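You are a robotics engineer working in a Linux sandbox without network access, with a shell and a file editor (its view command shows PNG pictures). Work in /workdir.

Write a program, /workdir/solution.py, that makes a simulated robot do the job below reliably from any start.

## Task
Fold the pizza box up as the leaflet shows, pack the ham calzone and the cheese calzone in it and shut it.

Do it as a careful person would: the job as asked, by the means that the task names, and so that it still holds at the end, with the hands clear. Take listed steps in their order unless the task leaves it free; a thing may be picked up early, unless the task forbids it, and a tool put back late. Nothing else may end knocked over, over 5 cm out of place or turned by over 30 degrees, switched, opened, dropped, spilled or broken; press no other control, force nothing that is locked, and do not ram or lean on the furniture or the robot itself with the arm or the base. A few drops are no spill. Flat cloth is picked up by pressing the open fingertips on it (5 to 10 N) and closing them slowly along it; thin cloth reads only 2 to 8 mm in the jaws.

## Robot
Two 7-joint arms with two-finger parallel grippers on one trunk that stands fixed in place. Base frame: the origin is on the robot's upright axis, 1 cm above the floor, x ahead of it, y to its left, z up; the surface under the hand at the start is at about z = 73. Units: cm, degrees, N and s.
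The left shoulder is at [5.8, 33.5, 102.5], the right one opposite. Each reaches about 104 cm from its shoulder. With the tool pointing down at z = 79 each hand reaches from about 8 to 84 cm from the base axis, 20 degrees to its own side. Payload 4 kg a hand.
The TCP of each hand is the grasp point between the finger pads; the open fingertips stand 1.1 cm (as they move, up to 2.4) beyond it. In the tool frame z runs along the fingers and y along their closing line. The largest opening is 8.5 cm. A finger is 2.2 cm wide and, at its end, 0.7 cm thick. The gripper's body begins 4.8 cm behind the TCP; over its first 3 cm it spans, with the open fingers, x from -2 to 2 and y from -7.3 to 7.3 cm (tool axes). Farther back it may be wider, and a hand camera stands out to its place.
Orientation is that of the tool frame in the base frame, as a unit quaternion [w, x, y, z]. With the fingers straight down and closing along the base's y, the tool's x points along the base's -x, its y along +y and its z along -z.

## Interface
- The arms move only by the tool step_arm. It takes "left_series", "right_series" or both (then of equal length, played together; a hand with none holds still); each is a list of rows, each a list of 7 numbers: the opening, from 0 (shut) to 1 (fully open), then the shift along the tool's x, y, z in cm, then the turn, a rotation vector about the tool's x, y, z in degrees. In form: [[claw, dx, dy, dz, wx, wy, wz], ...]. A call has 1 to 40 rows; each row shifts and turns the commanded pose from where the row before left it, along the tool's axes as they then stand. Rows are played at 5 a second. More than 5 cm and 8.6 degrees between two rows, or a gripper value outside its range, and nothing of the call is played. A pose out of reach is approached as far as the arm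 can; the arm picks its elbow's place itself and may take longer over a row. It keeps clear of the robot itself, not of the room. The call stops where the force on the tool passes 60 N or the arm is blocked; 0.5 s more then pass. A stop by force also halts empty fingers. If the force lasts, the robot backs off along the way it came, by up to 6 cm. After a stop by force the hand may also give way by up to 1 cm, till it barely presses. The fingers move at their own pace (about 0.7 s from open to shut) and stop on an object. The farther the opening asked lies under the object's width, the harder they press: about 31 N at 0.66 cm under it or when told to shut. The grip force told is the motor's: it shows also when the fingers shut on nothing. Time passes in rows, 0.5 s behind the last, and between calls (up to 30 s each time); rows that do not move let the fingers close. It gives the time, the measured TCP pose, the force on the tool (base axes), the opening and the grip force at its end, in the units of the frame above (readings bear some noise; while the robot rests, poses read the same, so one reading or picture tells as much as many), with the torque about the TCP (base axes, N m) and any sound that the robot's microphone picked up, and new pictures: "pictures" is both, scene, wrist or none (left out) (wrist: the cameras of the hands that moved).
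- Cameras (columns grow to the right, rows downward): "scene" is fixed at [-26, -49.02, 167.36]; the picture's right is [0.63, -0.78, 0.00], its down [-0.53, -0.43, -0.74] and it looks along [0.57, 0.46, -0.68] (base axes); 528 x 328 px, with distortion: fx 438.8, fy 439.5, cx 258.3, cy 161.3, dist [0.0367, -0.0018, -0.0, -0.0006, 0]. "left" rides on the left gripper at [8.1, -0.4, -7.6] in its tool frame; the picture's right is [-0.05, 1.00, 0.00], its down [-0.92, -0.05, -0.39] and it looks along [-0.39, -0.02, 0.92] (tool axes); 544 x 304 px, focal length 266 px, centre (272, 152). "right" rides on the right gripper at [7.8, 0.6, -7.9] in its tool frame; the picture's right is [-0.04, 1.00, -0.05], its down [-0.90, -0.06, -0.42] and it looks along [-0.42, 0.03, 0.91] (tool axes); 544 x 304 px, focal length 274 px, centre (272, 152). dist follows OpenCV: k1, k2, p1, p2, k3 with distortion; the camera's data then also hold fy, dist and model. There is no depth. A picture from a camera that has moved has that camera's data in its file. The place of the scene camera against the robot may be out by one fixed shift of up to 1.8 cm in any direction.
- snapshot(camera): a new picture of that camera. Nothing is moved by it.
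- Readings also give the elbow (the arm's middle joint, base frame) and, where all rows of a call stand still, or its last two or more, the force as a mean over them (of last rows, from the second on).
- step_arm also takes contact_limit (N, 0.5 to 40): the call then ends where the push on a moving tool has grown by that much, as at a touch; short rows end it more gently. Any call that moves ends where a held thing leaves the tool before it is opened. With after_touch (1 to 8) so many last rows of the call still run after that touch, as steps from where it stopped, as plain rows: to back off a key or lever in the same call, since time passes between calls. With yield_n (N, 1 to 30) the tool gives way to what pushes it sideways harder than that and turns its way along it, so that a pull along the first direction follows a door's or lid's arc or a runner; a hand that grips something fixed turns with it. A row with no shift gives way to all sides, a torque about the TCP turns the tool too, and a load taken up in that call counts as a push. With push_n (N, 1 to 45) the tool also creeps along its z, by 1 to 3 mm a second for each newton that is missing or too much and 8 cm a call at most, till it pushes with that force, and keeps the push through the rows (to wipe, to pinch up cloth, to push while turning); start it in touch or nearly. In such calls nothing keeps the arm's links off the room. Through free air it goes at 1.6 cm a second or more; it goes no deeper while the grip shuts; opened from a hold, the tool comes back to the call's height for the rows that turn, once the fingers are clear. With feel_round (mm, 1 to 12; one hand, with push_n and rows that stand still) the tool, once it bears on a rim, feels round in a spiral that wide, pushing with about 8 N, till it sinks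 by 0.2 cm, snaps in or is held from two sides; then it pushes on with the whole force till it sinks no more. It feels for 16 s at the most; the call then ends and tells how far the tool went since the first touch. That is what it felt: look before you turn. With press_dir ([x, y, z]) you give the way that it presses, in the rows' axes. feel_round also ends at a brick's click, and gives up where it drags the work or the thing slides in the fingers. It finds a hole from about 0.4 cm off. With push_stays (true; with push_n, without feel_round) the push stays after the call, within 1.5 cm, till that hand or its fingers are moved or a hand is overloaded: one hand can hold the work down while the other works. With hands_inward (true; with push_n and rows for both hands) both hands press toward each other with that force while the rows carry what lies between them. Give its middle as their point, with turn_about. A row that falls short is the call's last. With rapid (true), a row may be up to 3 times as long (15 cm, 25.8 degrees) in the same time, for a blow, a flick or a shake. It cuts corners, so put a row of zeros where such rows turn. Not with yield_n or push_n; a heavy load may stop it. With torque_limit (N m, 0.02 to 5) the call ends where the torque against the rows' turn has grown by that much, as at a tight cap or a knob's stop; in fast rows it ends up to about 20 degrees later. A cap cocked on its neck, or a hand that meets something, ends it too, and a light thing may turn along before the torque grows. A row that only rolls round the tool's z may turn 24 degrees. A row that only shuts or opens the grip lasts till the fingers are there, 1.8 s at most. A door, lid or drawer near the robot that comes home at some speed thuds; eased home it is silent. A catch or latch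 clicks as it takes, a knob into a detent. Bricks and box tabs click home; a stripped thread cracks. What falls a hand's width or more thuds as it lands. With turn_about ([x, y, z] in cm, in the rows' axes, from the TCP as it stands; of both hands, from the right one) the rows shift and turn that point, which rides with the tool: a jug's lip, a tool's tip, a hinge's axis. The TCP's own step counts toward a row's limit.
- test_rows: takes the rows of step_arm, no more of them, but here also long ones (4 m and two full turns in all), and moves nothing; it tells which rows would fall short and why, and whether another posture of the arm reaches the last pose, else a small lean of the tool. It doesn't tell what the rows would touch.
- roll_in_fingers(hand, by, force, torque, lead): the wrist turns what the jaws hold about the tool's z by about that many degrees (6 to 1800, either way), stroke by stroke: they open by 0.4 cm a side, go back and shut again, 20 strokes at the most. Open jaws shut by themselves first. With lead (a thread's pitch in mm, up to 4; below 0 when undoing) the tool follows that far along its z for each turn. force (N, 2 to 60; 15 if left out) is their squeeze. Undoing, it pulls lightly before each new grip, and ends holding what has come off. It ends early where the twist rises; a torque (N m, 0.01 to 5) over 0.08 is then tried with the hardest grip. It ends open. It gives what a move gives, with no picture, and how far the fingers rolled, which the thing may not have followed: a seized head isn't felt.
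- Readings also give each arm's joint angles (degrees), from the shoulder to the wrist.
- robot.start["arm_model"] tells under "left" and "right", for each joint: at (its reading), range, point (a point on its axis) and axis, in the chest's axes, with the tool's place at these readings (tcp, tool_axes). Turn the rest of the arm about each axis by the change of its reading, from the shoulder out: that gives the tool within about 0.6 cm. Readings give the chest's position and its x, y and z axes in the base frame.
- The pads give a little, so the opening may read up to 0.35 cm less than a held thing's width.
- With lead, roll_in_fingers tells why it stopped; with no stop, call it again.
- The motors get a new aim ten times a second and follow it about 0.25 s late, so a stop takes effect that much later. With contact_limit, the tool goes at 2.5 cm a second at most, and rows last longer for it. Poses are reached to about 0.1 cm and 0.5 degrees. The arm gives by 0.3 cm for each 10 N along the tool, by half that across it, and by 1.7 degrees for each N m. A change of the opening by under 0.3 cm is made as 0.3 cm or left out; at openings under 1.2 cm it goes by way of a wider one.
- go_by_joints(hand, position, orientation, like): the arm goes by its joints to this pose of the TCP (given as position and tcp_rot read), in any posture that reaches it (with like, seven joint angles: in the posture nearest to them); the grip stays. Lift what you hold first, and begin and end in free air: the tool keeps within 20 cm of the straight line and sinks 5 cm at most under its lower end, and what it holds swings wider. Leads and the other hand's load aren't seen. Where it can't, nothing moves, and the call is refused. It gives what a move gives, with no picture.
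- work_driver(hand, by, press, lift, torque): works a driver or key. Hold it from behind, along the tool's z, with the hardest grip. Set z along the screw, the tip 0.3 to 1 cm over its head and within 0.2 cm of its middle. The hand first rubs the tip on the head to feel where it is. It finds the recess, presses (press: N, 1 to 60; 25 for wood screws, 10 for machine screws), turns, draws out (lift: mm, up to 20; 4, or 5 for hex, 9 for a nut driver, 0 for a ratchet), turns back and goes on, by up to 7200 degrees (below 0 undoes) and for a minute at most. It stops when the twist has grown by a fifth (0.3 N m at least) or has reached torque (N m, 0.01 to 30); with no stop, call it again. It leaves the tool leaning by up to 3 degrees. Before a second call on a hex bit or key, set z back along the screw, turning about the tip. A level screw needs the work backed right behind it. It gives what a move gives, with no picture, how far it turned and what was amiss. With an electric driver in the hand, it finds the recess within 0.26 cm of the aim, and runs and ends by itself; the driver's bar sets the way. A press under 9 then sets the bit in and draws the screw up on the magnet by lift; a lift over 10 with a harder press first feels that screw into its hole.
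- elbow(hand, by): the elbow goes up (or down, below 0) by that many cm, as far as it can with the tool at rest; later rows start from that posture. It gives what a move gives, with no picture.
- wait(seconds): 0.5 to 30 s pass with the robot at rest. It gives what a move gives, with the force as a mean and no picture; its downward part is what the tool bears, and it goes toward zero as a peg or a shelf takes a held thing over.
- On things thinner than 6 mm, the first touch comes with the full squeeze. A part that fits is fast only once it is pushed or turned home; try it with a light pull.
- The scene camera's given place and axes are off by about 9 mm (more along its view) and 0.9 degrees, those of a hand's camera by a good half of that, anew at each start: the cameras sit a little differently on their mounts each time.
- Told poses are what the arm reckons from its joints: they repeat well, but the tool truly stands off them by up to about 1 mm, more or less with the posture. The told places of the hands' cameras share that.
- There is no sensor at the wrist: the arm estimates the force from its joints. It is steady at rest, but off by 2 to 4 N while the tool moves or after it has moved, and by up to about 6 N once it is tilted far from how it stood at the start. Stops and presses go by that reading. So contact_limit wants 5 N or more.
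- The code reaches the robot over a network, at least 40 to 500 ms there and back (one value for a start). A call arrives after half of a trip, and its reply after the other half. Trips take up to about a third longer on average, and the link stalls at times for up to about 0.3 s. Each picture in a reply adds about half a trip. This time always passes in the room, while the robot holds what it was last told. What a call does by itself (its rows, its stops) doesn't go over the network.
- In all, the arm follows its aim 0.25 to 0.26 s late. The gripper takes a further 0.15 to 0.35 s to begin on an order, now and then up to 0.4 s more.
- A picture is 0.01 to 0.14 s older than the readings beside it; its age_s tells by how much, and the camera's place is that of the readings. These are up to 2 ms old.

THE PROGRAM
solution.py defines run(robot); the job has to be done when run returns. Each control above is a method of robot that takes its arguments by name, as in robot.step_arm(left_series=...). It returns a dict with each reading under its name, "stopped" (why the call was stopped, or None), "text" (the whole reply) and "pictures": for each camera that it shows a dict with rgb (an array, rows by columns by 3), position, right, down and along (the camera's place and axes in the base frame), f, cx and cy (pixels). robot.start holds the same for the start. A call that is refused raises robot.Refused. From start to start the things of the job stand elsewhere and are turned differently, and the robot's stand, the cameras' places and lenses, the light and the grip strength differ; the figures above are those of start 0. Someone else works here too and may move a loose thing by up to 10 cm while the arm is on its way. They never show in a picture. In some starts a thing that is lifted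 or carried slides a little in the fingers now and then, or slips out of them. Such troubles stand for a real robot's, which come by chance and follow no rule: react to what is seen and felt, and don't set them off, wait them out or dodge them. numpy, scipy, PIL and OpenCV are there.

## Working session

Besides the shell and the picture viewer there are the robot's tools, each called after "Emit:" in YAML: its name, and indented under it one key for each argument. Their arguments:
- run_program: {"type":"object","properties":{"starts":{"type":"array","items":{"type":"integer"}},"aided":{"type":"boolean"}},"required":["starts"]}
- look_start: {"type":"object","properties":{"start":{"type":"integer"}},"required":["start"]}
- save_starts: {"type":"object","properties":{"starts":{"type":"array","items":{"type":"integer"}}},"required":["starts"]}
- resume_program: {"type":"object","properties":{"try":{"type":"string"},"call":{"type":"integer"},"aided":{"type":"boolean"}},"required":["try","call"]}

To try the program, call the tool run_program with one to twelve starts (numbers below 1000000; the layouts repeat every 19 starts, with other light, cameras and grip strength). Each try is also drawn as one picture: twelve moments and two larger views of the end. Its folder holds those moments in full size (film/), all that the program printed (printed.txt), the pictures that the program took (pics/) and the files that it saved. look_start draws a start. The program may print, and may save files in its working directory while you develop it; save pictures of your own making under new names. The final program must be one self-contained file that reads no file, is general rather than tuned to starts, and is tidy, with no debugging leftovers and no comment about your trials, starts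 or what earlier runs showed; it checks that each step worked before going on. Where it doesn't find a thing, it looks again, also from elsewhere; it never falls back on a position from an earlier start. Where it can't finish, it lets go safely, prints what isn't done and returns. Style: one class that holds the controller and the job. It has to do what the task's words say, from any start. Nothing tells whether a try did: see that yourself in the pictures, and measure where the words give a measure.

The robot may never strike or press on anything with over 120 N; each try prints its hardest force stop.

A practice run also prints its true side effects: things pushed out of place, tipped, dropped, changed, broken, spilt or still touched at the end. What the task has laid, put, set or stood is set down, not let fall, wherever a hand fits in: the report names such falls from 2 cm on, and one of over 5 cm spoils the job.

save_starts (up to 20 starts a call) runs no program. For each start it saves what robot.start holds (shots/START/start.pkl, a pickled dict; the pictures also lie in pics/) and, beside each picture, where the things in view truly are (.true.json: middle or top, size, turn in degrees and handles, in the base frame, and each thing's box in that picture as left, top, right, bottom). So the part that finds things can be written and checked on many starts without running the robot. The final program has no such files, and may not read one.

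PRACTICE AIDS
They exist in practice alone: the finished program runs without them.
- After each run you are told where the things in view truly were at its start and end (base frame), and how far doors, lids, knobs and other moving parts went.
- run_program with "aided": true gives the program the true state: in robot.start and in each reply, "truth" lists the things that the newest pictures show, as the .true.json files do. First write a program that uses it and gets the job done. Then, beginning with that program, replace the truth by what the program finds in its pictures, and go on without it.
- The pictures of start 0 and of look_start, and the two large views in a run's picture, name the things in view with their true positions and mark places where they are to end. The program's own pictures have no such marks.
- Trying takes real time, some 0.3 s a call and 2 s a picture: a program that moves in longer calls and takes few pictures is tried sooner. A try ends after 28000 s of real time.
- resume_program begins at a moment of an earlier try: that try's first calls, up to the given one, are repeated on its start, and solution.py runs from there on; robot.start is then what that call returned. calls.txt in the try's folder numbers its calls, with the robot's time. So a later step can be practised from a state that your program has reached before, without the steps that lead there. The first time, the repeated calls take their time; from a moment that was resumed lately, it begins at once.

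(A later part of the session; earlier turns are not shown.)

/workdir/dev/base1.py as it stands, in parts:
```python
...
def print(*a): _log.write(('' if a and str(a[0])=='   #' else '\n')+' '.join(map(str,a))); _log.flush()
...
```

```bash
cd /workdir && cat dev/base1.py && cat dev/mk.py dev/last.sh dev/tr.py dev/feas.py
```

```text
import numpy as np, pickle, time
from scipy.spatial.transform import Rotation as Rot
np.set_printoptions(precision=1,suppress=True,linewidth=200)
_log=open('log.txt','w')
def print(*a): _log.write(('' if a and str(a[0])=='   #' else '\n')+' '.join(map(str,a))); _log.flush()
class Abort(Exception): pass
def run(robot):
    try: main(robot)
    except Abort: print('ABORT')
def quat2R(q): return Rot.from_quat([q[1],q[2],q[3],q[0]]).as_matrix()
def frame(z, y):
    z=np.array(z,float); z/=np.linalg.norm(z); y=np.array(y,float); y-=z*(y@z); y/=np.linalg.norm(y)
    return np.column_stack([np.cross(y,z),y,z])
def rot(ax,deg): return Rot.from_rotvec(np.array(ax,float)*np.radians(deg)).as_matrix()
X,Y,Z=np.eye(3)
def ori(yaw=0,lx=0,ly=0):
    """box frame. yaw 0: camera to the box front, closing along box x. lx, ly: wrist leans to +x, +y."""
    R=rot(Z,yaw)@frame([0,0,-1],[-1,0,0]); a=np.hypot(lx,ly)
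    return R if a==0 else rot(np.array([-ly,lx,0])/a,a)@R
import numpy as np
from scipy.spatial.transform import Rotation as Rot
def rv(v): return Rot.from_rotvec(v).as_matrix()
class Arm:
    def __init__(s,start,h):
        m=start['arm_model'][h]; C=np.array(start['chest axes']).T; c=np.array(start['chest position'])
        s.q0=np.radians(m['at']); s.P=np.array(m['point'])@C.T+c; s.A=np.array(m['axis'])@C.T; s.A/=np.linalg.norm(s.A,axis=1)[:,None]
        s.tcp=C@m['tcp']+c; s.R=C@np.array(m['tool_axes']).T
    def fk(s,q):
        R=np.eye(3); t=np.zeros(3); P=[];A=[]
        for i in range(7):
            p=R@s.P[i]+t; a=R@s.A[i]; P.append(p);A.append(a); M=rv(a*(q[i]-s.q0[i])); R=M@R; t=M@(t-p)+p
        return R@s.tcp+t,R@s.R,np.array(P),np.array(A)
    def ik(s,p,R,psi,h):
        """postures for a pose at swivel psi (deg, + = elbow to the left)"""
        S=np.array([6,33 if h=='left' else -33,102.47]); a,b=42.08,31.43
        Wc=p-30.95*R[:,2]; d=np.linalg.norm(Wc-S); n=(Wc-S)/d
        if d>a+b-0.3 or d<25: return []
        up=np.array([0,0,1.])-n*n[2]; up/=np.linalg.norm(up); lf=np.cross(up,n)
        l=(a*a-b*b+d*d)/2/d; E=S+l*n+np.sqrt(a*a-l*l)*(up*np.cos(np.radians(psi))+lf*np.sin(np.radians(psi)))
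        u=(E-S)/a; f=(Wc-E)/b; y=np.cross(u,f); y/=np.linalg.norm(y)
        A=np.column_stack([np.cross(y,u),y,u]); F=np.column_stack([np.cross(y,f),y,f])
        e1=Rot.from_matrix(A).as_euler('ZYZ'); e2=Rot.from_matrix(F.T@R@np.diag([-1,-1,1])).as_euler('ZYZ')
        sg=np.array([-1,1,1,1,1,1,1] if h=='left' else [1,1,-1,1,-1,1,-1]); out=[]
        fl=lambda e:(e,e*[1,-1,1]+[np.pi,0,np.pi])
        for x1 in fl(e1):
            for x2 in fl(e2):
                q=sg*np.r_[x1,np.arccos(u@f),x2]
                for _ in range(3):
                    pp,RR,P,Ax=s.fk(q); q=q+np.linalg.pinv(np.vstack([np.cross(Ax,pp-P).T/30,Ax.T]),0.01)@np.r_[(p-pp)/30,Rot.from_matrix(R@RR.T).as_rotvec()]
                out.append((np.degrees(q)+180)%360-180)
        return out
SH={'left side':'LS','right side':'RS','left front ear':'LFE','right front ear':'RFE','left back ear':'LBE','right back ear':'RBE','front wall':'FW','wall top':'WT','inner wall':'IW','back wall':'BW','lid':'LID','left lid wing':'LW','right lid wing':'RW','lid flap':'FL'}
TIP=2.4
ST={'arm_model': {'left': {'at': [-11.54, 28.0, -45.54, 78.12, 19.83, 81.87, 146.72], 'range': [[-175.0, 175.0], [-126.0, 126.0], [-175.0, 175.0], [2.0, 145.0], [-175.0, 175.0], [-117.0, 117.0], [-175.0, 175.0]], 'point': [[6.0, 33.0, -12.84], [5.89, 33.53, 0.0], [15.44, 36.13, 18.57], [24.82, 37.59, 37.36], [41.76, 25.73, 34.66], [50.51, 19.96, 33.18], [50.53, 19.94, 16.43]], 'axis': [[0.0, 0.0, -1.0], [-0.2001, 0.9798, 0.0], [0.46, 0.0939, 0.8829], [0.4773, 0.8123, -0.3351], [0.8274, -0.5439, -0.14], [0.5494, 0.8355, 0.0008], [0.0016, -0.0001, -1.0]], 'slides': [False, False, False, False, False, False, False], 'tcp': [50.55, 19.94, 2.23], 'tool_axes': [[-1.0, 0.0009, -0.0016], [0.0009, 1.0, -0.0001], [0.0016, -0.0001, -1.0]]}, 'right':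 {'at': [-21.31, 34.43, -62.35, 83.73, 30.55, 80.09, 137.98], 'range': [[-175.0, 175.0], [-126.0, 126.0], [-175.0, 175.0], [2.0, 145.0], [-175.0, 175.0], [-117.0, 117.0], [-175.0, 175.0]], 'point': [[6.0, -33.0, -12.84], [5.8, -33.5, 0.0], [16.65, -38.42, 17.35], [27.41, -42.29, 35.03], [42.34, -28.1, 31.79], [50.08, -21.1, 29.98], [50.09, -21.07, 13.23]], 'axis': [[0.0, 0.0, 1.0], [0.3633, 0.9317, 0.0], [-0.5267, 0.2054, -0.8248], [-0.5121, 0.6979, 0.5008], [-0.732, -0.6596, 0.1707], [-0.6694, 0.7429, -0.0001], [-0.0011, -0.0009, 1.0]], 'slides': [False, False, False, False, False, False, False], 'tcp': [50.1, -21.06, -0.97], 'tool_axes': [[-1.0, -0.0001, -0.0011], [-0.0001, 1.0, 0.0009], [0.0011, 0.0009, -1.0]]}}, 'chest axes': [[1.0, 0.0, 0.0], [0.0, 1.0, 0.0], [0.0, 0.0, 1.0]], 'chest position': [-0.01, -0.0, 102.47]}
class B:
    def __init__(s,robot):
        s.r=robot; s.last=robot.start; s.grip={h:min(1,max(0,robot.start[h+'_width']/8.5)) for h in('left','right')}
        s.cmd={h:s.pose(h) for h in s.grip}; s.T={}; s.o=None
        s.see(robot.start); s.arm={h:Arm(ST,h) for h in s.grip}
    def see(s,rep,quiet=False):
        old={k:t.get('now',0) for k,t in s.T.items()}; T={t['name'].replace('pizza box ',''):t for t in rep.get('truth') or []}; s.T.update(T)
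        if 'pizza box' in T and s.o is None: s.setbox()
        b=T.get('pizza box')
        if not quiet: print('   #',' '.join(f"{v}={T[k]['now']:.0f}" for k,v in SH.items() if k in T and abs(T[k]['now']-old.get(k,0))>0.7), *([*b['centre'][:2],b['yaw'],b['tilt']] if b else []))
    def setbox(s):
        b=s.T['pizza box']; s.o=np.array([*b['centre'][:2],(sum(b['foot_top_z'])+b['centre'][2])/3-0.15]); s.Rb=rot(Z,b['yaw'])
    def look(s,cam='scene'): s.see(s.r.snapshot(camera=cam))
    def pose(s,h): return np.array(s.last[h+'_position'],float), quat2R(s.last[h+'_tcp_rot'])
    def W(s,p,R,g=None,tip=(0,0,TIP),v=4):
        Rw=s.Rb@R; return (s.o+s.Rb@np.array(p,float)-Rw@np.array(tip,float),Rw,g,v)
    def rows(s,h,wps):
        p0,R0=s.cmd[h]; rows=[]
        for p,R,g,v in wps:
            p=p0 if p is None else np.array(p,float); R=R0 if R is None else R
            if g is not None: s.grip[h]=g
            rv=Rot.from_matrix(R0.T@R).as_rotvec()
            n=int(max(1,np.ceil(np.linalg.norm(p-p0)/v-1e-6),np.ceil(np.degrees(np.linalg.norm(rv))/8)))
            for i in range(n):
                Ri=R0@Rot.from_rotvec(rv*i/n).as_matrix()
                rows.append([float(x) for x in (s.grip[h],*(Ri.T@(p-p0)/n),*np.degrees(rv/n))])
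            p0,R0=p,R
        s.cmd[h]=(p0,R0); return rows
    def go(s,left=None,right=None,tag='',**kw):
        S={h:s.rows(h,w) for h,w in(('left',left),('right',right)) if w}
        n=max(map(len,S.values()))
        for h in S: S[h]+=[[s.grip[h],0,0,0,0,0,0]]*(n-len(S[h]))
        for k in range(0,n,40):
            s.last=s.r.step_arm(**{h+'_series':S[h][k:k+40] for h in S},**kw)
            if s.last['stopped']:
                if 'as much as was asked' not in s.last['stopped']: print('STOP',s.last['stopped'])
                if 'blocked' in s.last['stopped']: s.rep(tag); raise Abort()
                for h in S: s.cmd[h]=s.pose(h)
                break
        if 'push_n' in kw or 'yield_n' in kw:
            for h in S: s.cmd[h]=s.pose(h)
        s.rep(tag,list(S))
        s.see(s.last)
        return s.last
    def rep(s,tag='',hs=('left','right')):
        pickle.dump({k:v for k,v in s.last.items() if k not in('pictures','text')}|{'tag':tag},open('replies.pkl','ab'))
        out=f"{tag} t={s.last['t']}"
        for h in hs:
            p,R=s.pose(h)
            out+=f" | {h[0]} tip{s.Rb.T@(p+R@[0,0,TIP]-s.o)} err{s.Rb.T@(p-s.cmd[h][0])} F{np.round(s.Rb.T@s.last[h+'_wrist_force'],0)} w{s.last[h+'_width']} g{s.last[h+'_finger_force']:.0f}"
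        for h in {'left','right'}-set(hs): out+=f" oF{s.last[h+'_wrist_force'][2]:.0f}"
        print(out)
        known=('stopped','text','t','truth','pictures','chest position','chest axes')
        ex={k:v for k,v in s.last.items() if k not in known and not k.startswith(('left_','right_')) and 'joints allow' not in k and 'so far' not in k and 'stopped in' not in k}
        ex.pop('left hand out of reach, approached as far as the arm can',0) if tag=='elbow' else 0
        if ex: print('   EX',ex)
    def elbow(s,h,by):
        s.last=s.r.elbow(hand=h,by=by); print('elbow',s.last[h+'_elbow'],s.last[h+'_joint angles'],s.last['stopped']); s.rep('elbow',[])
    def resync(s):
        z=s.o[2]; s.setbox(); s.o[2]=z
        c=np.array(s.T['pizza box']['centre'][:2])
        P={'left side':(-7.65,0),'right side':(7.65,0),'front wall':(0,-7.65),'back wall':(0,7.65)}
        T={t['name'].replace('pizza box ',''):t for t in s.last['truth']}
        A=np.array([v for k,v in P.items() if k in T]+[(0,0)]); Bq=np.array([T[k]['pivot'][:2] for k in P if k in T]+[c])
        if len(A)>3:
            a=(A-A.mean(0))@[1,1j]; q=(Bq-Bq.mean(0))@[1,1j]; s.Rb=rot(Z,np.degrees(np.angle((q*a.conj()).sum()))); s.o[:2]=Bq.mean(0)-s.Rb[:2,:2]@A.mean(0)
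    def hold(s,h,xy,R,f=42,z=9):
        s.jgo(h,s.W([*xy,z],R,0)); s.go(**{h:[s.W([*xy,z],R,0)]*3+[s.W([*xy,1.3],R,0)]},tag='prehold')
        s.go(**{h:[HOLD]*8},tag='hold',push_n=f,push_stays=True,press_dir=[float(x) for x in R.T@[0,0,-1]])
    def up(s,h,d=7):
        p,R=s.cmd[h]=s.pose(h); s.go(**{h:[(p+[0,0,2],R,None,1),(p+[0,0,d+1.5],R,None,4)]},tag='up'); s.cmd[h]=s.pose(h)
    def crease(s,h,hinge,out,L,R,peak,wipe=True,pre=1.4):
        out=np.array([*out,0.]); H=np.array([*hinge,0.]); d=R.T@-out
        t=(1.1*np.sign(d[0])*(abs(d[0])>.3),0.68*np.sign(d[1])*(abs(d[1])>.3),TIP)
        P=lambda u,z,v=0.5,g=None: s.W(H+out*u+Z*z,R,g,tip=t,v=v)
        r=L-pre
        s.jgo(h,P(L+1,7))
        s.go(**{h:[P(L+1,6.5,4,0)]*2+[P(L+1,0.8,4),P(L+0.6,-0.1,0.4),P(r,-0.1,0.4),HOLD]},tag='down')
        s.go(**{h:[P(r*cs(a),r*sn(a)+min(a,20)/50,0.35) for a in range(10,61,10)]},tag='lift')
        if not wipe: return P
        A=lambda a,r=L-0.9: P(r*cs(a)+.15*sn(a),.15+r*sn(a)-.15*cs(a))
        s.go(**{h:[P(L*0.7,L*0.9),P(L+0.4,L*0.55,1),P(L+0.4,0.8,1),P(L*0.85,0.8)]+[A(a) for a in np.linspace(60,peak,8)]+[HOLD]*10},tag='wipe')
        s.go(**{h:[A(a,L-0.6) for a in np.linspace(peak,75,5)]+[P(L*0.4,6.5,2)]},tag='rel',pictures='wrist')
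    def ear(s,h,sx,sy,R,peak=155,z=1.2,rho=3.2):
        def P(a,z=z,v=0.8,gap=0):
            e=np.array([-sx*sn(a),sy*cs(a),0]); n=np.array([sx*cs(a),sy*sn(a),0]); d=abs(R.T@n)
            return s.W(np.array([sx*7.75,sy*7.33,z])+rho*e+n*(.15+gap+1.1*d[0]+.7*d[1]),R,0,v=v)
        s.go(**{h:[P(0,6.5,4,1.8),P(0,z,2,1.8)]+[P(a) for a in np.linspace(0,90,7)]},tag='ear90')
        s.go(**{h:[P(a) for a in np.linspace(100,peak,6)]+[HOLD]*6},tag='ear',pictures='wrist')
        s.go(**{h:[P(a) for a in np.linspace(peak,85,4)]+[P(85,6.5,2)]},tag='rel')
    def jgo(s,h,wp,psi=None):
        p,R,g,_=wp; psis=([-25,-15,-5,5] if h=='left' else [-40,-25,-10,5]) if psi is None else [psi]
        q0=np.array(s.last[h+'_joint angles']); lim=np.array([165,120,165,143,165,112,168])
        qs=[q for psi in psis for q in s.arm[h].ik(p,R,psi,h) if (abs(q)<lim).all()]
        if not qs: print('no ik',h,p); raise Abort()
        q=min(qs,key=lambda q:np.linalg.norm(q-q0)+3*np.maximum(0,abs(q)-lim+25).sum())
        s.last=s.r.go_by_joints(hand=h,position=p.tolist(),orientation=np.roll(Rot.from_matrix(R).as_quat(),1).tolist(),like=q.tolist())
        s.cmd[h]=(p,R); s.rep('jgo',[h])
        if abs(s.last[h+'_joint angles']-q).max()>2 or s.last['stopped']: print(q0,q,s.last[h+'_joint angles'],s.last['stopped'])
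        if s.last['stopped']: raise Abort()
HOLD=(None,None,None,1)

def cs(a): return np.cos(np.radians(a))
def sn(a): return np.sin(np.radians(a))
def ext(w): return 2.4+5.715*(np.sqrt(1-(w/11.43-0.103)**2)-0.9947)
def pinchwp(b,hinge,out,L,R0,a,th,sq,depth,v=0.5):
    out=np.array([*out,0.]); H=np.array([*hinge,0.]); ax=np.cross(out,Z)
    E=np.array([L*cs(th)+.15*sn(th),.15+L*sn(th)-.15*cs(th)]); P=np.array([-a-.7,.3]); d=E-P
    be=np.degrees(np.arctan2(d[1],d[0])); w=np.hypot(*d)-.7; sg=np.sign(R0[:,1]@out)
    wr=w-min(sq,0)
    return b.W(H+out*P[0]+Z*(P[1]-depth),rot(ax,be)@R0,min(1,(w-sq)/8.5),tip=(0,-sg*(w/2+.7),ext(wr)),v=v)
"""mk.py final | mk.py EXPERIMENT.py [STATE.pkl]"""
import sys,glob,base64
s=''.join(open(f).read() for f in sorted(glob.glob('/workdir/src/*.py')))
open('/workdir/dev/core.py','w').write(s)
if len(sys.argv)>1:
    if sys.argv[1]!='final':
        st=base64.b64encode(open(sys.argv[2],'rb').read()).decode() if len(sys.argv)>2 else ''
        s+=f'\nSTATE="{st}"\n'+open('/workdir/dev/dbg.py').read()+open(sys.argv[1]).read()
    compile(s,'s','exec'); open('/workdir/solution.py','w').write(s)
#!/bin/bash
# usage: last.sh [npics] [pattern] [cols] [scale]
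cd /workdir; date; d=$(ls -dt runs/* | head -1); echo $d; cat $d/log.txt; python3 dev/mont.py v/a.png ${3:-3} ${4:-1} $(ls $d/pics/*${2}.png | tail -${1:-9})
import json,numpy as np,glob
def truth(i):
    T={}
    for c in ('scene','left','right'):
        for t in json.load(open(f'/workdir/shots/{i}/pics/000_{c}.true.json'))['things']: T[t['name']]=t
    return T
def starts(): return sorted([int(p.split('/')[-1]) for p in glob.glob('/workdir/shots/*')],key=lambda i:(i%19,i))
import cv2
def loadpic(p):
    d=json.load(open(p.replace('.png','.json'))); d={k:(np.array(v) if isinstance(v,list) else v) for k,v in d.items()}
    d['rgb']=cv2.imread(p)[:,:,::-1].copy(); return d
def proj(pic,P):
    d=np.asarray(P,float)-pic['position']; z=d@pic['along']; z=np.where(z<1e-3,1e-3,z); x=d@pic['right']/z; y=d@pic['down']/z
    if 'dist' in pic:
        k1,k2,p1,p2,k3=pic['dist']; r=np.minimum(x*x+y*y,3); k=1+k1*r+k2*r*r+k3*r**3
        x,y=x*k+2*p1*x*y+p2*(r+2*x*x),y*k+p1*(r+2*y*y)+2*p2*x*y
    return np.stack([pic['cx']+pic['f']*x,pic['cy']+pic.get('fy',pic['f'])*y],-1)
def ortho(pic,c,yaw,xr,yr,s):
    xs=np.arange(xr[0],xr[1],1/s); ys=np.arange(yr[0],yr[1],1/s)
    Y,X=np.meshgrid(ys,xs); a=np.radians(yaw)
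    P=np.stack([c[0]+X*np.cos(a)-Y*np.sin(a),c[1]+X*np.sin(a)+Y*np.cos(a),np.full_like(X,c[2])],-1)
    uv=(proj(pic,P)-0.5).astype(np.float32)
    return cv2.remap(pic['rgb'],uv[...,0],uv[...,1],cv2.INTER_CUBIC)
import pickle
def replies(d):
    out=[]
    with open(f'/workdir/runs/{d}/replies.pkl','rb') as f:
        while True:
            try: out.append(pickle.load(f))
            except EOFError: return out
import sys,pickle,time; sys.path.insert(0,'/workdir/dev')
from core import *
st=pickle.load(open('/workdir/shots/8/start.pkl','rb'))
s=PizzaBoxPacker(SimpleNamespace(start=st))
for h in HANDS: q,sw=s.posture(h); print(q.round(1),st[h+'_joint angles'],sw,s.place_arm(h,q)[0],st[h+'_position'])
def room(wall):
    s.obstacles={'wall':np.array([[0,-1,0,-wall]]),'stove':np.array([[0,1,0,wall-70],[0,0,1,97]])}
F=dict(s.folds)
def edge(hinge,out,L,offs=(0,)):
    a=np.cross(out,Z)
    return lambda:[([s.finger(np.r_[hinge,0]+a*o+out*u+Z*z,attitude(hd),-out) for u,z in((L+1,8),(L+1,0),(-2.7,2.3))],abs(o)/4,(hd,o)) for hd in (0,90,180,270) for o in offs]
def keys(P,hds=(0,90,180,270)): return lambda:[([s.finger(p,attitude(hd)) for p in P],0,hd) for hd in hds]
S={}
def add(n,st,spots,**f):
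    old=dict(F); F.update(f); S[n]=(st,s.pin_choices(spots,[F]))
for sx in(-1,1): add(f'S{sx}',edge((sx*HALF,0),sx*X,WALL),[(-sx*x,y,.3,abs(y)/4) for x,y in((4.5,0),(4.5,3.5),(4.5,-3.5),(2.5,0))],**{f'side{sx}':75})
for sx,sy in product((1,-1),(1,-1)): add(f'E{sx}{sy}',keys([(sx*10.8,sy*10.5,8),(sx*10.8,sy*10.5,1.2),(sx*4.6,sy*8.5,1.2),(sx*5,sy*5,1.2)]),[(-sx*x,-sy*y,.3,0) for x,y in((4.5,0),(4,4),(0,4),(4,-3),(-3,4))],**{f'ear{sx}{sy}':82})
add('F',keys([(0,-18.7,8),(0,-18.7,0),(0,-8.5,8.5),(0,-4.5,3)]),[(x,y,.3,abs(x)/8) for x,y in((0,4.5),(4,4),(-4,4),(0,2))],front=90,top=90,inner=90,**{'side1':90,'side-1':90})
for sx in(-1,1): add(f'W{sx}',edge((sx*LID_HALF,20),sx*X,WING),[(-sx*x,20+y,.3,abs(y)/4) for x,y in((4.5,0),(4.5,3.5),(4.5,-3.5),(2.5,0))],**{f'wing{sx}':90})
add('FL',edge((0,LID_END),Y,FLAP),[(x,15,.3,abs(x)/4) for x in(-3.5,0,3.5)],flap=90)
add('B',keys([(0,28.5,8),(0,28.5,0),(0,20,14),(0,8,17.5)]),[(x,y,.3,0) for x in(-3.5,0,3.5) for y in(-3.5,0)])
if __name__=='__main__':
  print(' '*14,' '.join(f'{n:>5}' for n in S))
  for (x,y,wall) in((41,14,47),(54,14,50),(54,24,58),(52,34,65)):
    room(wall)
    for yaw in(-120,-90,-60,-30,0,30):
        s.box=np.array([x,y,yaw]); t=time.time(); P=[s.plan_pair(a(),b) for a,b in S.values()]
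        print(f'{x} {y} {wall} {yaw:4}',' '.join(f'{p.hand[0]}{p.cost:4.1f}' if p.cost<99 else '    -' for p in P),f'{time.time()-t:.1f}s')
```

```bash
cd /workdir && ls runs v start0/pics shots/8/pics && ls runs/024_start8 runs/024_start8/* | head -40 && python3 -c "
import json
d=json.load(open('shots/8/pics/000_scene.true.json'))
print({k:v for k,v in d.items() if k!='things'})
for t in d['things']: print(t)
" | cut -c1-420
```

```text
runs:
002_start7
004_start13
005_start8
006_start8
007_start8
008_start8
009_start8
010_start8
011_start8
012_start8
013_start8
014_start8
015_start8
016_start8
017_start8
018_start8
019_start8
020_start8
021_start8
022_start8
023_start8
024_start8
025_start8
026_start8

shots/8/pics:
000_left.json
000_left.png
000_left.true.json
000_right.json
000_right.png
000_right.true.json
000_scene.json
000_scene.png
000_scene.true.json

start0/pics:
000_left.json
000_left.png
000_right.json
000_right.png
000_scene.json
000_scene.png

v:
a.png
leaflet.png
s0.png
scenes0.png
scenes1.png
runs/024_start8/calls.txt
runs/024_start8/film.png
runs/024_start8/log.txt
runs/024_start8/printed.txt
runs/024_start8/replies.pkl
runs/024_start8/solution.py

runs/024_start8:
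calls.txt
film
film.png
log.txt
pics
printed.txt
replies.pkl
solution.py

runs/024_start8/film:
00_128s.png
01_128s.png
02_139s.png
03_139s.png
04_148s.png
05_148s.png
06_157s.png
07_157s.png
08_165s.png
09_165s.png
10_168s.png
11_168s.png

runs/024_start8/pics:
079_right.json
079_right.png
080_left.json
080_left.png
{'time_s': 0.0}
{'name': 'pizza box', 'centre': [40.5, 12.3, 74.8], 'size': [15.3, 15.3, 0.3], 'yaw': -89.0, 'tilt': 0, 'foot_top_z': [74.7, 75.0], 'box': [177, 191, 255, 241]}
{'name': 'ham calzone', 'centre': [53.9, -9.2, 77.0], 'size': [10.4, 4.8, 2.5], 'yaw': 110.0, 'tilt': 0, 'foot_top_z': [75.7, 78.2], 'box': [289, 245, 305, 255]}
{'name': 'pizza box inside', 'top': [40.7, 12.3, 75.0], 'size': [12.6, 11.6], 'yaw': -89.0}
{'name': 'cheese calzone', 'centre': [43.9, -10.2, 77.0], 'size': [10.4, 4.8, 2.5], 'yaw': -165.0, 'tilt': 0, 'foot_top_z': [75.7, 78.2], 'box': [218, 260, 265, 292]}
{'name': 'baking board', 'centre': [49.1, -10.7, 75.2], 'size': [13.9, 20.4, 1.0], 'yaw': -89.0, 'tilt': 0, 'foot_top_z': [74.7, 75.7], 'box': [216, 246, 321, 322]}
{'name': 'pizza box left back ear', 'centre': [50.2, 22.2, 74.8], 'handles': [[52.0, 21.4, 74.8]], 'moves': 'turns', 'axis': [0.01, -1.0, 0.0], 'pivot': [47.7, 22.3, 74.8], 'now': 0.0, 'shut_open': [90.0, 0.0], 'box': [237, 181, 260, 191]}
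{'name': 'pizza box back wall', 'centre': [50.4, 12.4, 74.8], 'moves': 'turns', 'axis': [0.01, -1.0, 0.0], 'pivot': [48.2, 12.4, 74.8], 'now': -0.0, 'shut_open': [90.0, 0.0], 'box': [241, 189, 276, 230]}
{'name': 'pizza box left lid wing', 'centre': [59.8, 21.4, 74.8], 'handles': [[60.8, 22.5, 74.8]], 'moves': 'turns', 'axis': [1.0, 0.01, 0.0], 'pivot': [59.6, 19.8, 74.8], 'now': 0.0, 'shut_open': [90.0, 0.0], 'box': [262, 177, 312, 190]}
{'name': 'pizza box left side', 'centre': [40.4, 22.1, 74.8], 'moves': 'turns', 'axis': [1.0, 0.01, 0.0], 'pivot': [40.4, 20.0, 74.8], 'now': 0.0, 'shut_open': [90.0, 0.0], 'box': [177, 182, 241, 199]}
{'name': 'pizza box lid', 'centre': [59.7, 12.6, 74.8], 'moves': 'turns', 'axis': [0.01, -1.0, 0.0], 'pivot': [52.5, 12.5, 74.8], 'now': -0.0, 'shut_open': [90.0, 0.0], 'box': [260, 183, 338, 226]}
{'name': 'pizza box right back ear', 'centre': [50.4, 2.7, 74.8], 'handles': [[52.2, 3.1, 74.8]], 'moves': 'turns', 'axis': [0.01, -1.0, 0.0], 'pivot': [48.0, 2.5, 74.8], 'now': 0.0, 'shut_open': [90.0, 0.0], 'box': [255, 228, 281, 243]}
{'name': 'pizza box right lid wing', 'centre': [60.1, 3.7, 74.8], 'handles': [[61.0, 2.7, 74.8]], 'moves': 'turns', 'axis': [-1.0, -0.01, 0.0], 'pivot': [59.8, 5.4, 74.8], 'now': 0.0, 'shut_open': [90.0, 0.0], 'box': [278, 217, 336, 233]}
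{'name': 'pizza box lid flap', 'centre': [68.5, 12.7, 74.8], 'handles': [[69.5, 12.7, 74.8]], 'moves': 'turns', 'axis': [0.01, -1.0, 0.0], 'pivot': [66.8, 12.7, 74.8], 'now': 0.0, 'shut_open': [90.0, 0.0], 'box': [330, 191, 350, 216]}
{'name': 'pizza box right side', 'centre': [40.7, 2.5, 74.8], 'moves': 'turns', 'axis': [-1.0, -0.01, 0.0], 'pivot': [40.6, 4.7, 74.8], 'now': 0.0, 'shut_open': [90.0, 0.0], 'box': [184, 230, 259, 254]}
{'name': 'pizza box left front ear', 'centre': [30.4, 22.0, 74.8], 'handles': [[28.3, 21.1, 74.8]], 'moves': 'turns', 'axis': [-0.01, 1.0, 0.0], 'pivot': [33.1, 22.1, 74.8], 'now': -0.0, 'shut_open': [90.0, 0.0], 'box': [154, 190, 178, 202]}
{'name': 'pizza box front wall', 'centre': [30.7, 12.2, 74.8], 'moves': 'turns', 'axis': [-0.01, 1.0, 0.0], 'pivot': [32.9, 12.2, 74.8], 'now': -0.0, 'shut_open': [90.0, 0.0], 'box': [157, 199, 182, 244]}
```

View /workdir/shots/8/pics/000_scene.png

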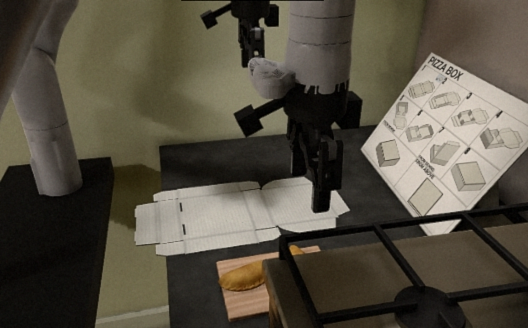

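View /workdir/v/leaflet.png

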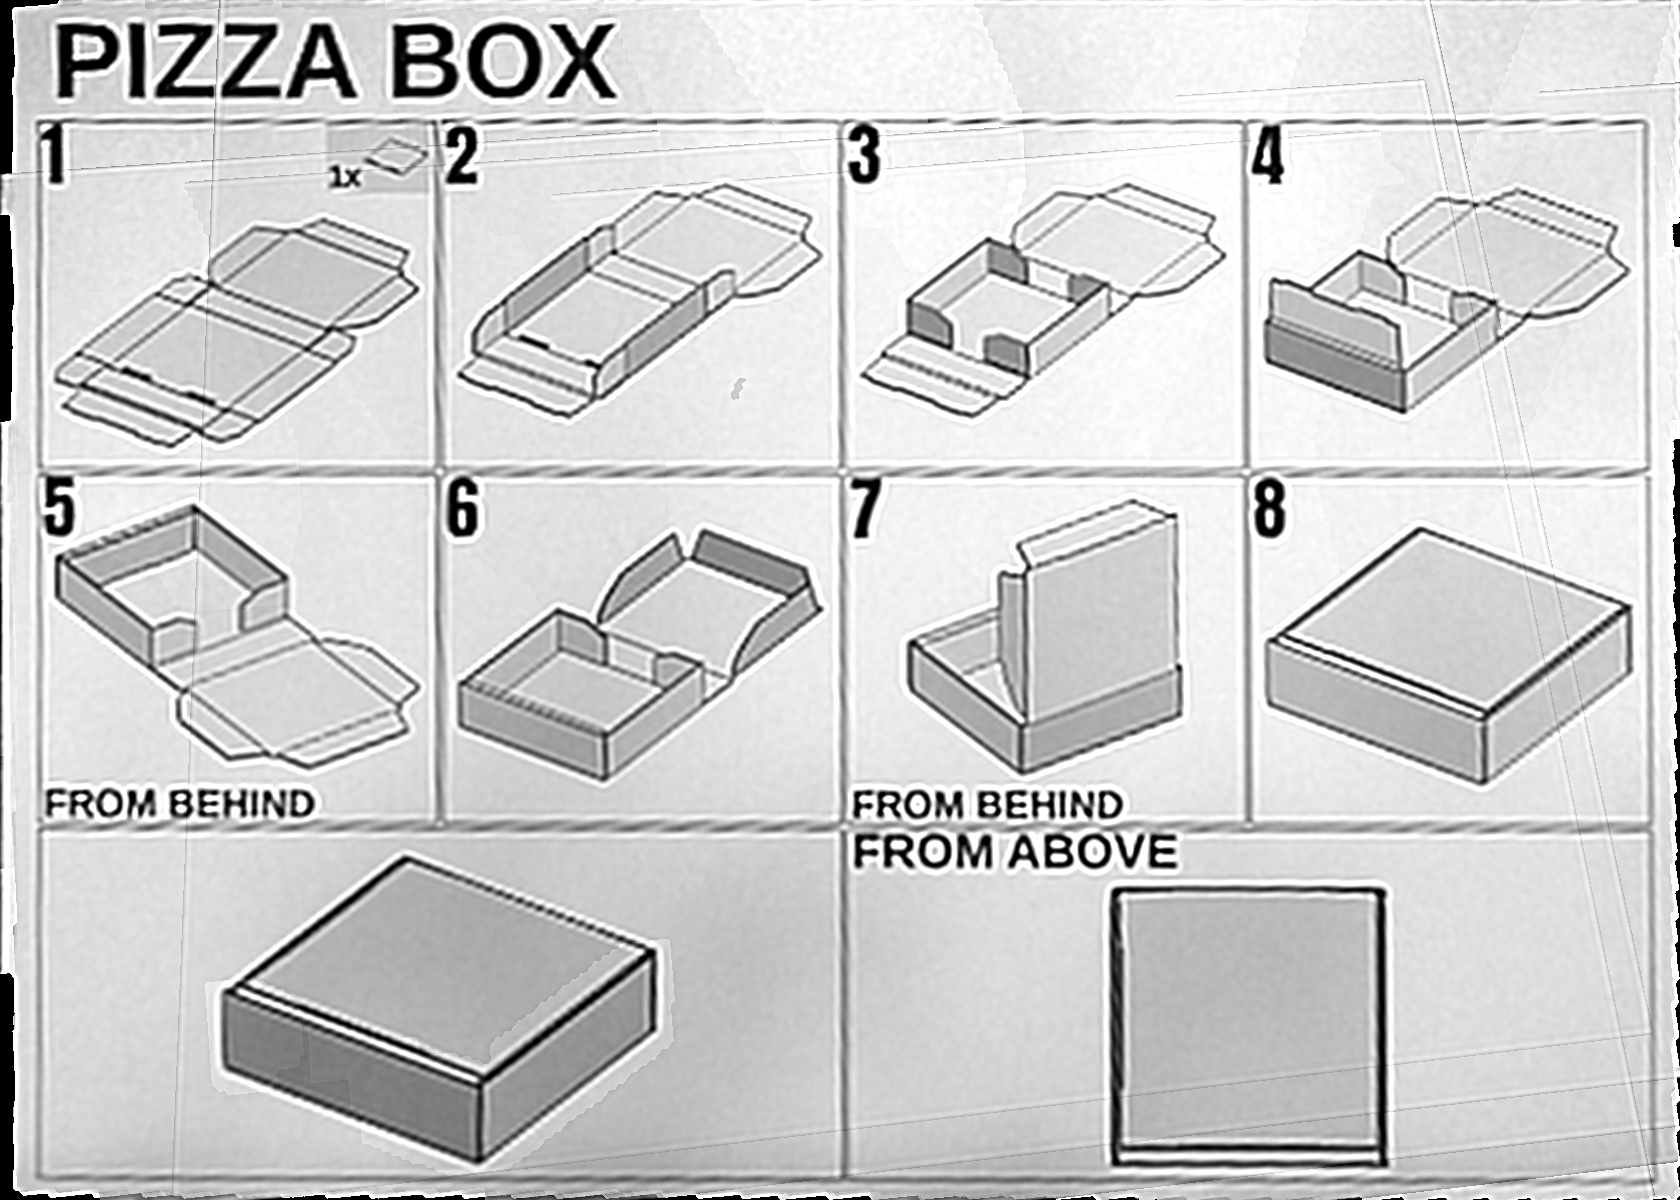

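```bash
cd /workdir && tail -22 runs/024_start8/solution.py; cat runs/024_start8/log.txt; echo; tail -14 runs/018_start8/solution.py; cat runs/020_start8/calls.txt | tail -8
```

```text
def sn(a): return np.sin(np.radians(a))
def ext(w): return 2.4+5.715*(np.sqrt(1-(w/11.43-0.103)**2)-0.9947)
def pinchwp(b,hinge,out,L,R0,a,th,sq,depth,v=0.5):
    out=np.array([*out,0.]); H=np.array([*hinge,0.]); ax=np.cross(out,Z)
    E=np.array([L*cs(th)+.15*sn(th),.15+L*sn(th)-.15*cs(th)]); P=np.array([-a-.7,.3]); d=E-P
    be=np.degrees(np.arctan2(d[1],d[0])); w=np.hypot(*d)-.7; sg=np.sign(R0[:,1]@out)
    wr=w-min(sq,0)
    return b.W(H+out*P[0]+Z*(P[1]-depth),rot(ax,be)@R0,min(1,(w-sq)/8.5),tip=(0,-sg*(w/2+.7),ext(wr)),v=v)
def main(robot):
    b=B(robot); W=b.W
    b.o[2]-=0.02; b.resync()
    b.hold('left',(0,3),ori(-90,0,38)); b.resync()
    R=ori(0,0,2); t=(-1.1,0,TIP)
    P=lambda y,z,v=0.5: W([0,y,z],R,0,tip=t,v=v)
    A=lambda a,r=8: P(-7.65-r*cs(a)-.15*sn(a),r*sn(a)+.15-.15*cs(a))
    b.go(right=[P(-17.6,6,3)])
    for k in range(2):
        b.go(right=[P(-17.6,0,2),A(0,8.5),HOLD]+[A(a,8.5-max(0,a-20)/100) for a in (10,20,30,45)],tag='lift')
        if k==0: b.go(right=[A(35,10),A(15,10)],tag='rel')
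    b.go(right=[A(a) for a in (60,70,80,90)],tag='90')
    for a in (20,40,60,80,100): b.go(right=[P(-7.8+3.7*sn(a),4.6+3.7*cs(a))],tag=f'r{a}')
    b.look('right');b.look('left')
   # LS=74 RS=72 LFE=82 RFE=80 LBE=80 RBE=84 40.8 12.6 -88.0 0
jgo t=144.0 | l tip[0. 3. 9.] err[ 0. -0. -0.] F[1. 1. 2.] w0.0 g24 oF-1
prehold t=145.5 | l tip[-0.   3.   1.3] err[-0.  0. -0.] F[ 0. -0.  1.] w0.0 g24 oF-1   #  40.8 12.6 -88.0 0
hold t=147.7 | l tip[-0.   3.   0.5] err[0. 0. 0.] F[-3. -8. 42.] w0.0 g24 oF-1   #  40.8 12.6 -88.0 0
 t=148.9 | r tip[ -0.  -18.7   6.1] err[-0. -0.  0.] F[-0.  1. -2.] w0.0 g24 oF42   #  40.8 12.5 -88.0 0
lift t=153.7 | r tip[  0.  -15.    5.9] err[ 0.  -0.3  0. ] F[-0. -4. -0.] w0.0 g20 oF41   # FW=22 WT=27 IW=14 40.9 12.5 -89.0 0
rel t=156.7 | r tip[  0.  -18.6   2.6] err[ 0.  -0.1 -0. ] F[-1.  2. -0.] w0.0 g25 oF42   # FW=4 WT=8 IW=-1 40.9 12.5 -89.0 0
lift t=161.3 | r tip[  0.  -14.9   5.9] err[ 0.  -0.2 -0. ] F[-1. -1. -2.] w0.0 g20 oF41   # FW=31 WT=22 IW=9 40.9 12.5 -89.0 0
90 t=162.9 | r tip[  0.  -13.7   6.7] err[ 0.  -4.8 -1.5] F[ 0. -2.  0.] w0.0 g20 oF41
   EX {'right hand out of reach, approached as far as the arm can': 'row 5 (row 5: the arm would meet the other arm; short by 0.4 cm and 0.0 degrees)'}   # FW=38 WT=24 IW=10 40.9 12.5 -89.0 0
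r20 t=163.6 | r tip[  0.  -13.7   6.7] err[ 0.  -6.1 -1.4] F[ 0. -2.  0.] w0.0 g20 oF41
   EX {'right hand out of reach, approached as far as the arm can': 'row 1 (row 1: the arm would meet the other arm; short by 0.4 cm and 0.0 degrees)'}   #  40.9 12.5 -89.0 0
r40 t=164.4 | r tip[  0.  -13.7   6.7] err[ 0.  -7.2 -0.7] F[ 0. -2.  0.] w0.0 g20 oF41
   EX {'right hand out of reach, approached as far as the arm can': 'row 1 (row 1: the arm would meet the other arm; short by 0.4 cm and 0.0 degrees)'}   #  41.0 12.5 -89.0 0
r60 t=165.2 | r tip[  0.  -13.7   6.7] err[ 0.  -8.   0.2] F[ 0. -2.  0.] w0.0 g20 oF41
   EX {'right hand out of reach, approached as far as the arm can': 'row 1 (row 1: the arm would meet the other arm; short by 0.4 cm and 0.0 degrees)'}   #  41.0 12.5 -89.0 0
r80 t=166.4 | r tip[ -0.  -13.2   5.5] err[-0.  -7.9  0.2] F[-1. -1.  0.] w0.0 g20 oF41   # FW=44 WT=23 IW=10 41.0 12.5 -89.0 0
r100 t=167.6 | r tip[  0.  -13.2   4.2] err[ 0.1 -8.   0.2] F[ 1. -2.  1.] w0.0 g20 oF41   # FW=45 WT=21 IW=8 41.0 12.5 -89.0 0   #  41.0 12.5 -89.0 0   #  41.0 12.5 -89.0 0
    b.o[2]-=0.02; b.resync()
    b.hold('left',(-5,0),ori(-90,-20))
    b.crease('right',(7.65,0),(1,0),4.3,ori(90,-2),140,pre=1.2)
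    b.up('left'); b.resync()
    b.go(left=[W([-12,0,9],ori(-90,-10))])
    b.hold('right',(4.5,0),ori(90,20))
    b.crease('left',(-7.65,0),(-1,0),4.3,ori(-90,2),140,pre=1.2)
    b.resync()
    b.ear('left',-1,-1,ori(-90)); b.ear('left',-1,1,ori(-90))
    b.go(left=[W([-12,0,9],ori(-90,-10))]); b.up('right'); b.go(right=[W([12,0,9],ori(90))])
    b.hold('left',(-4.5,0),ori(-90,-20))
    b.resync()
    b.ear('right',1,-1,ori(90)); b.ear('right',1,1,ori(90))
    b.look()
51 160.9 s step_arm
52 162.1 s step_arm
53 163.7 s step_arm
54 165.2 s step_arm
55 166.8 s step_arm
56 168.4 s step_arm
57 168.4 s snapshot
58 168.6 s snapshot
```

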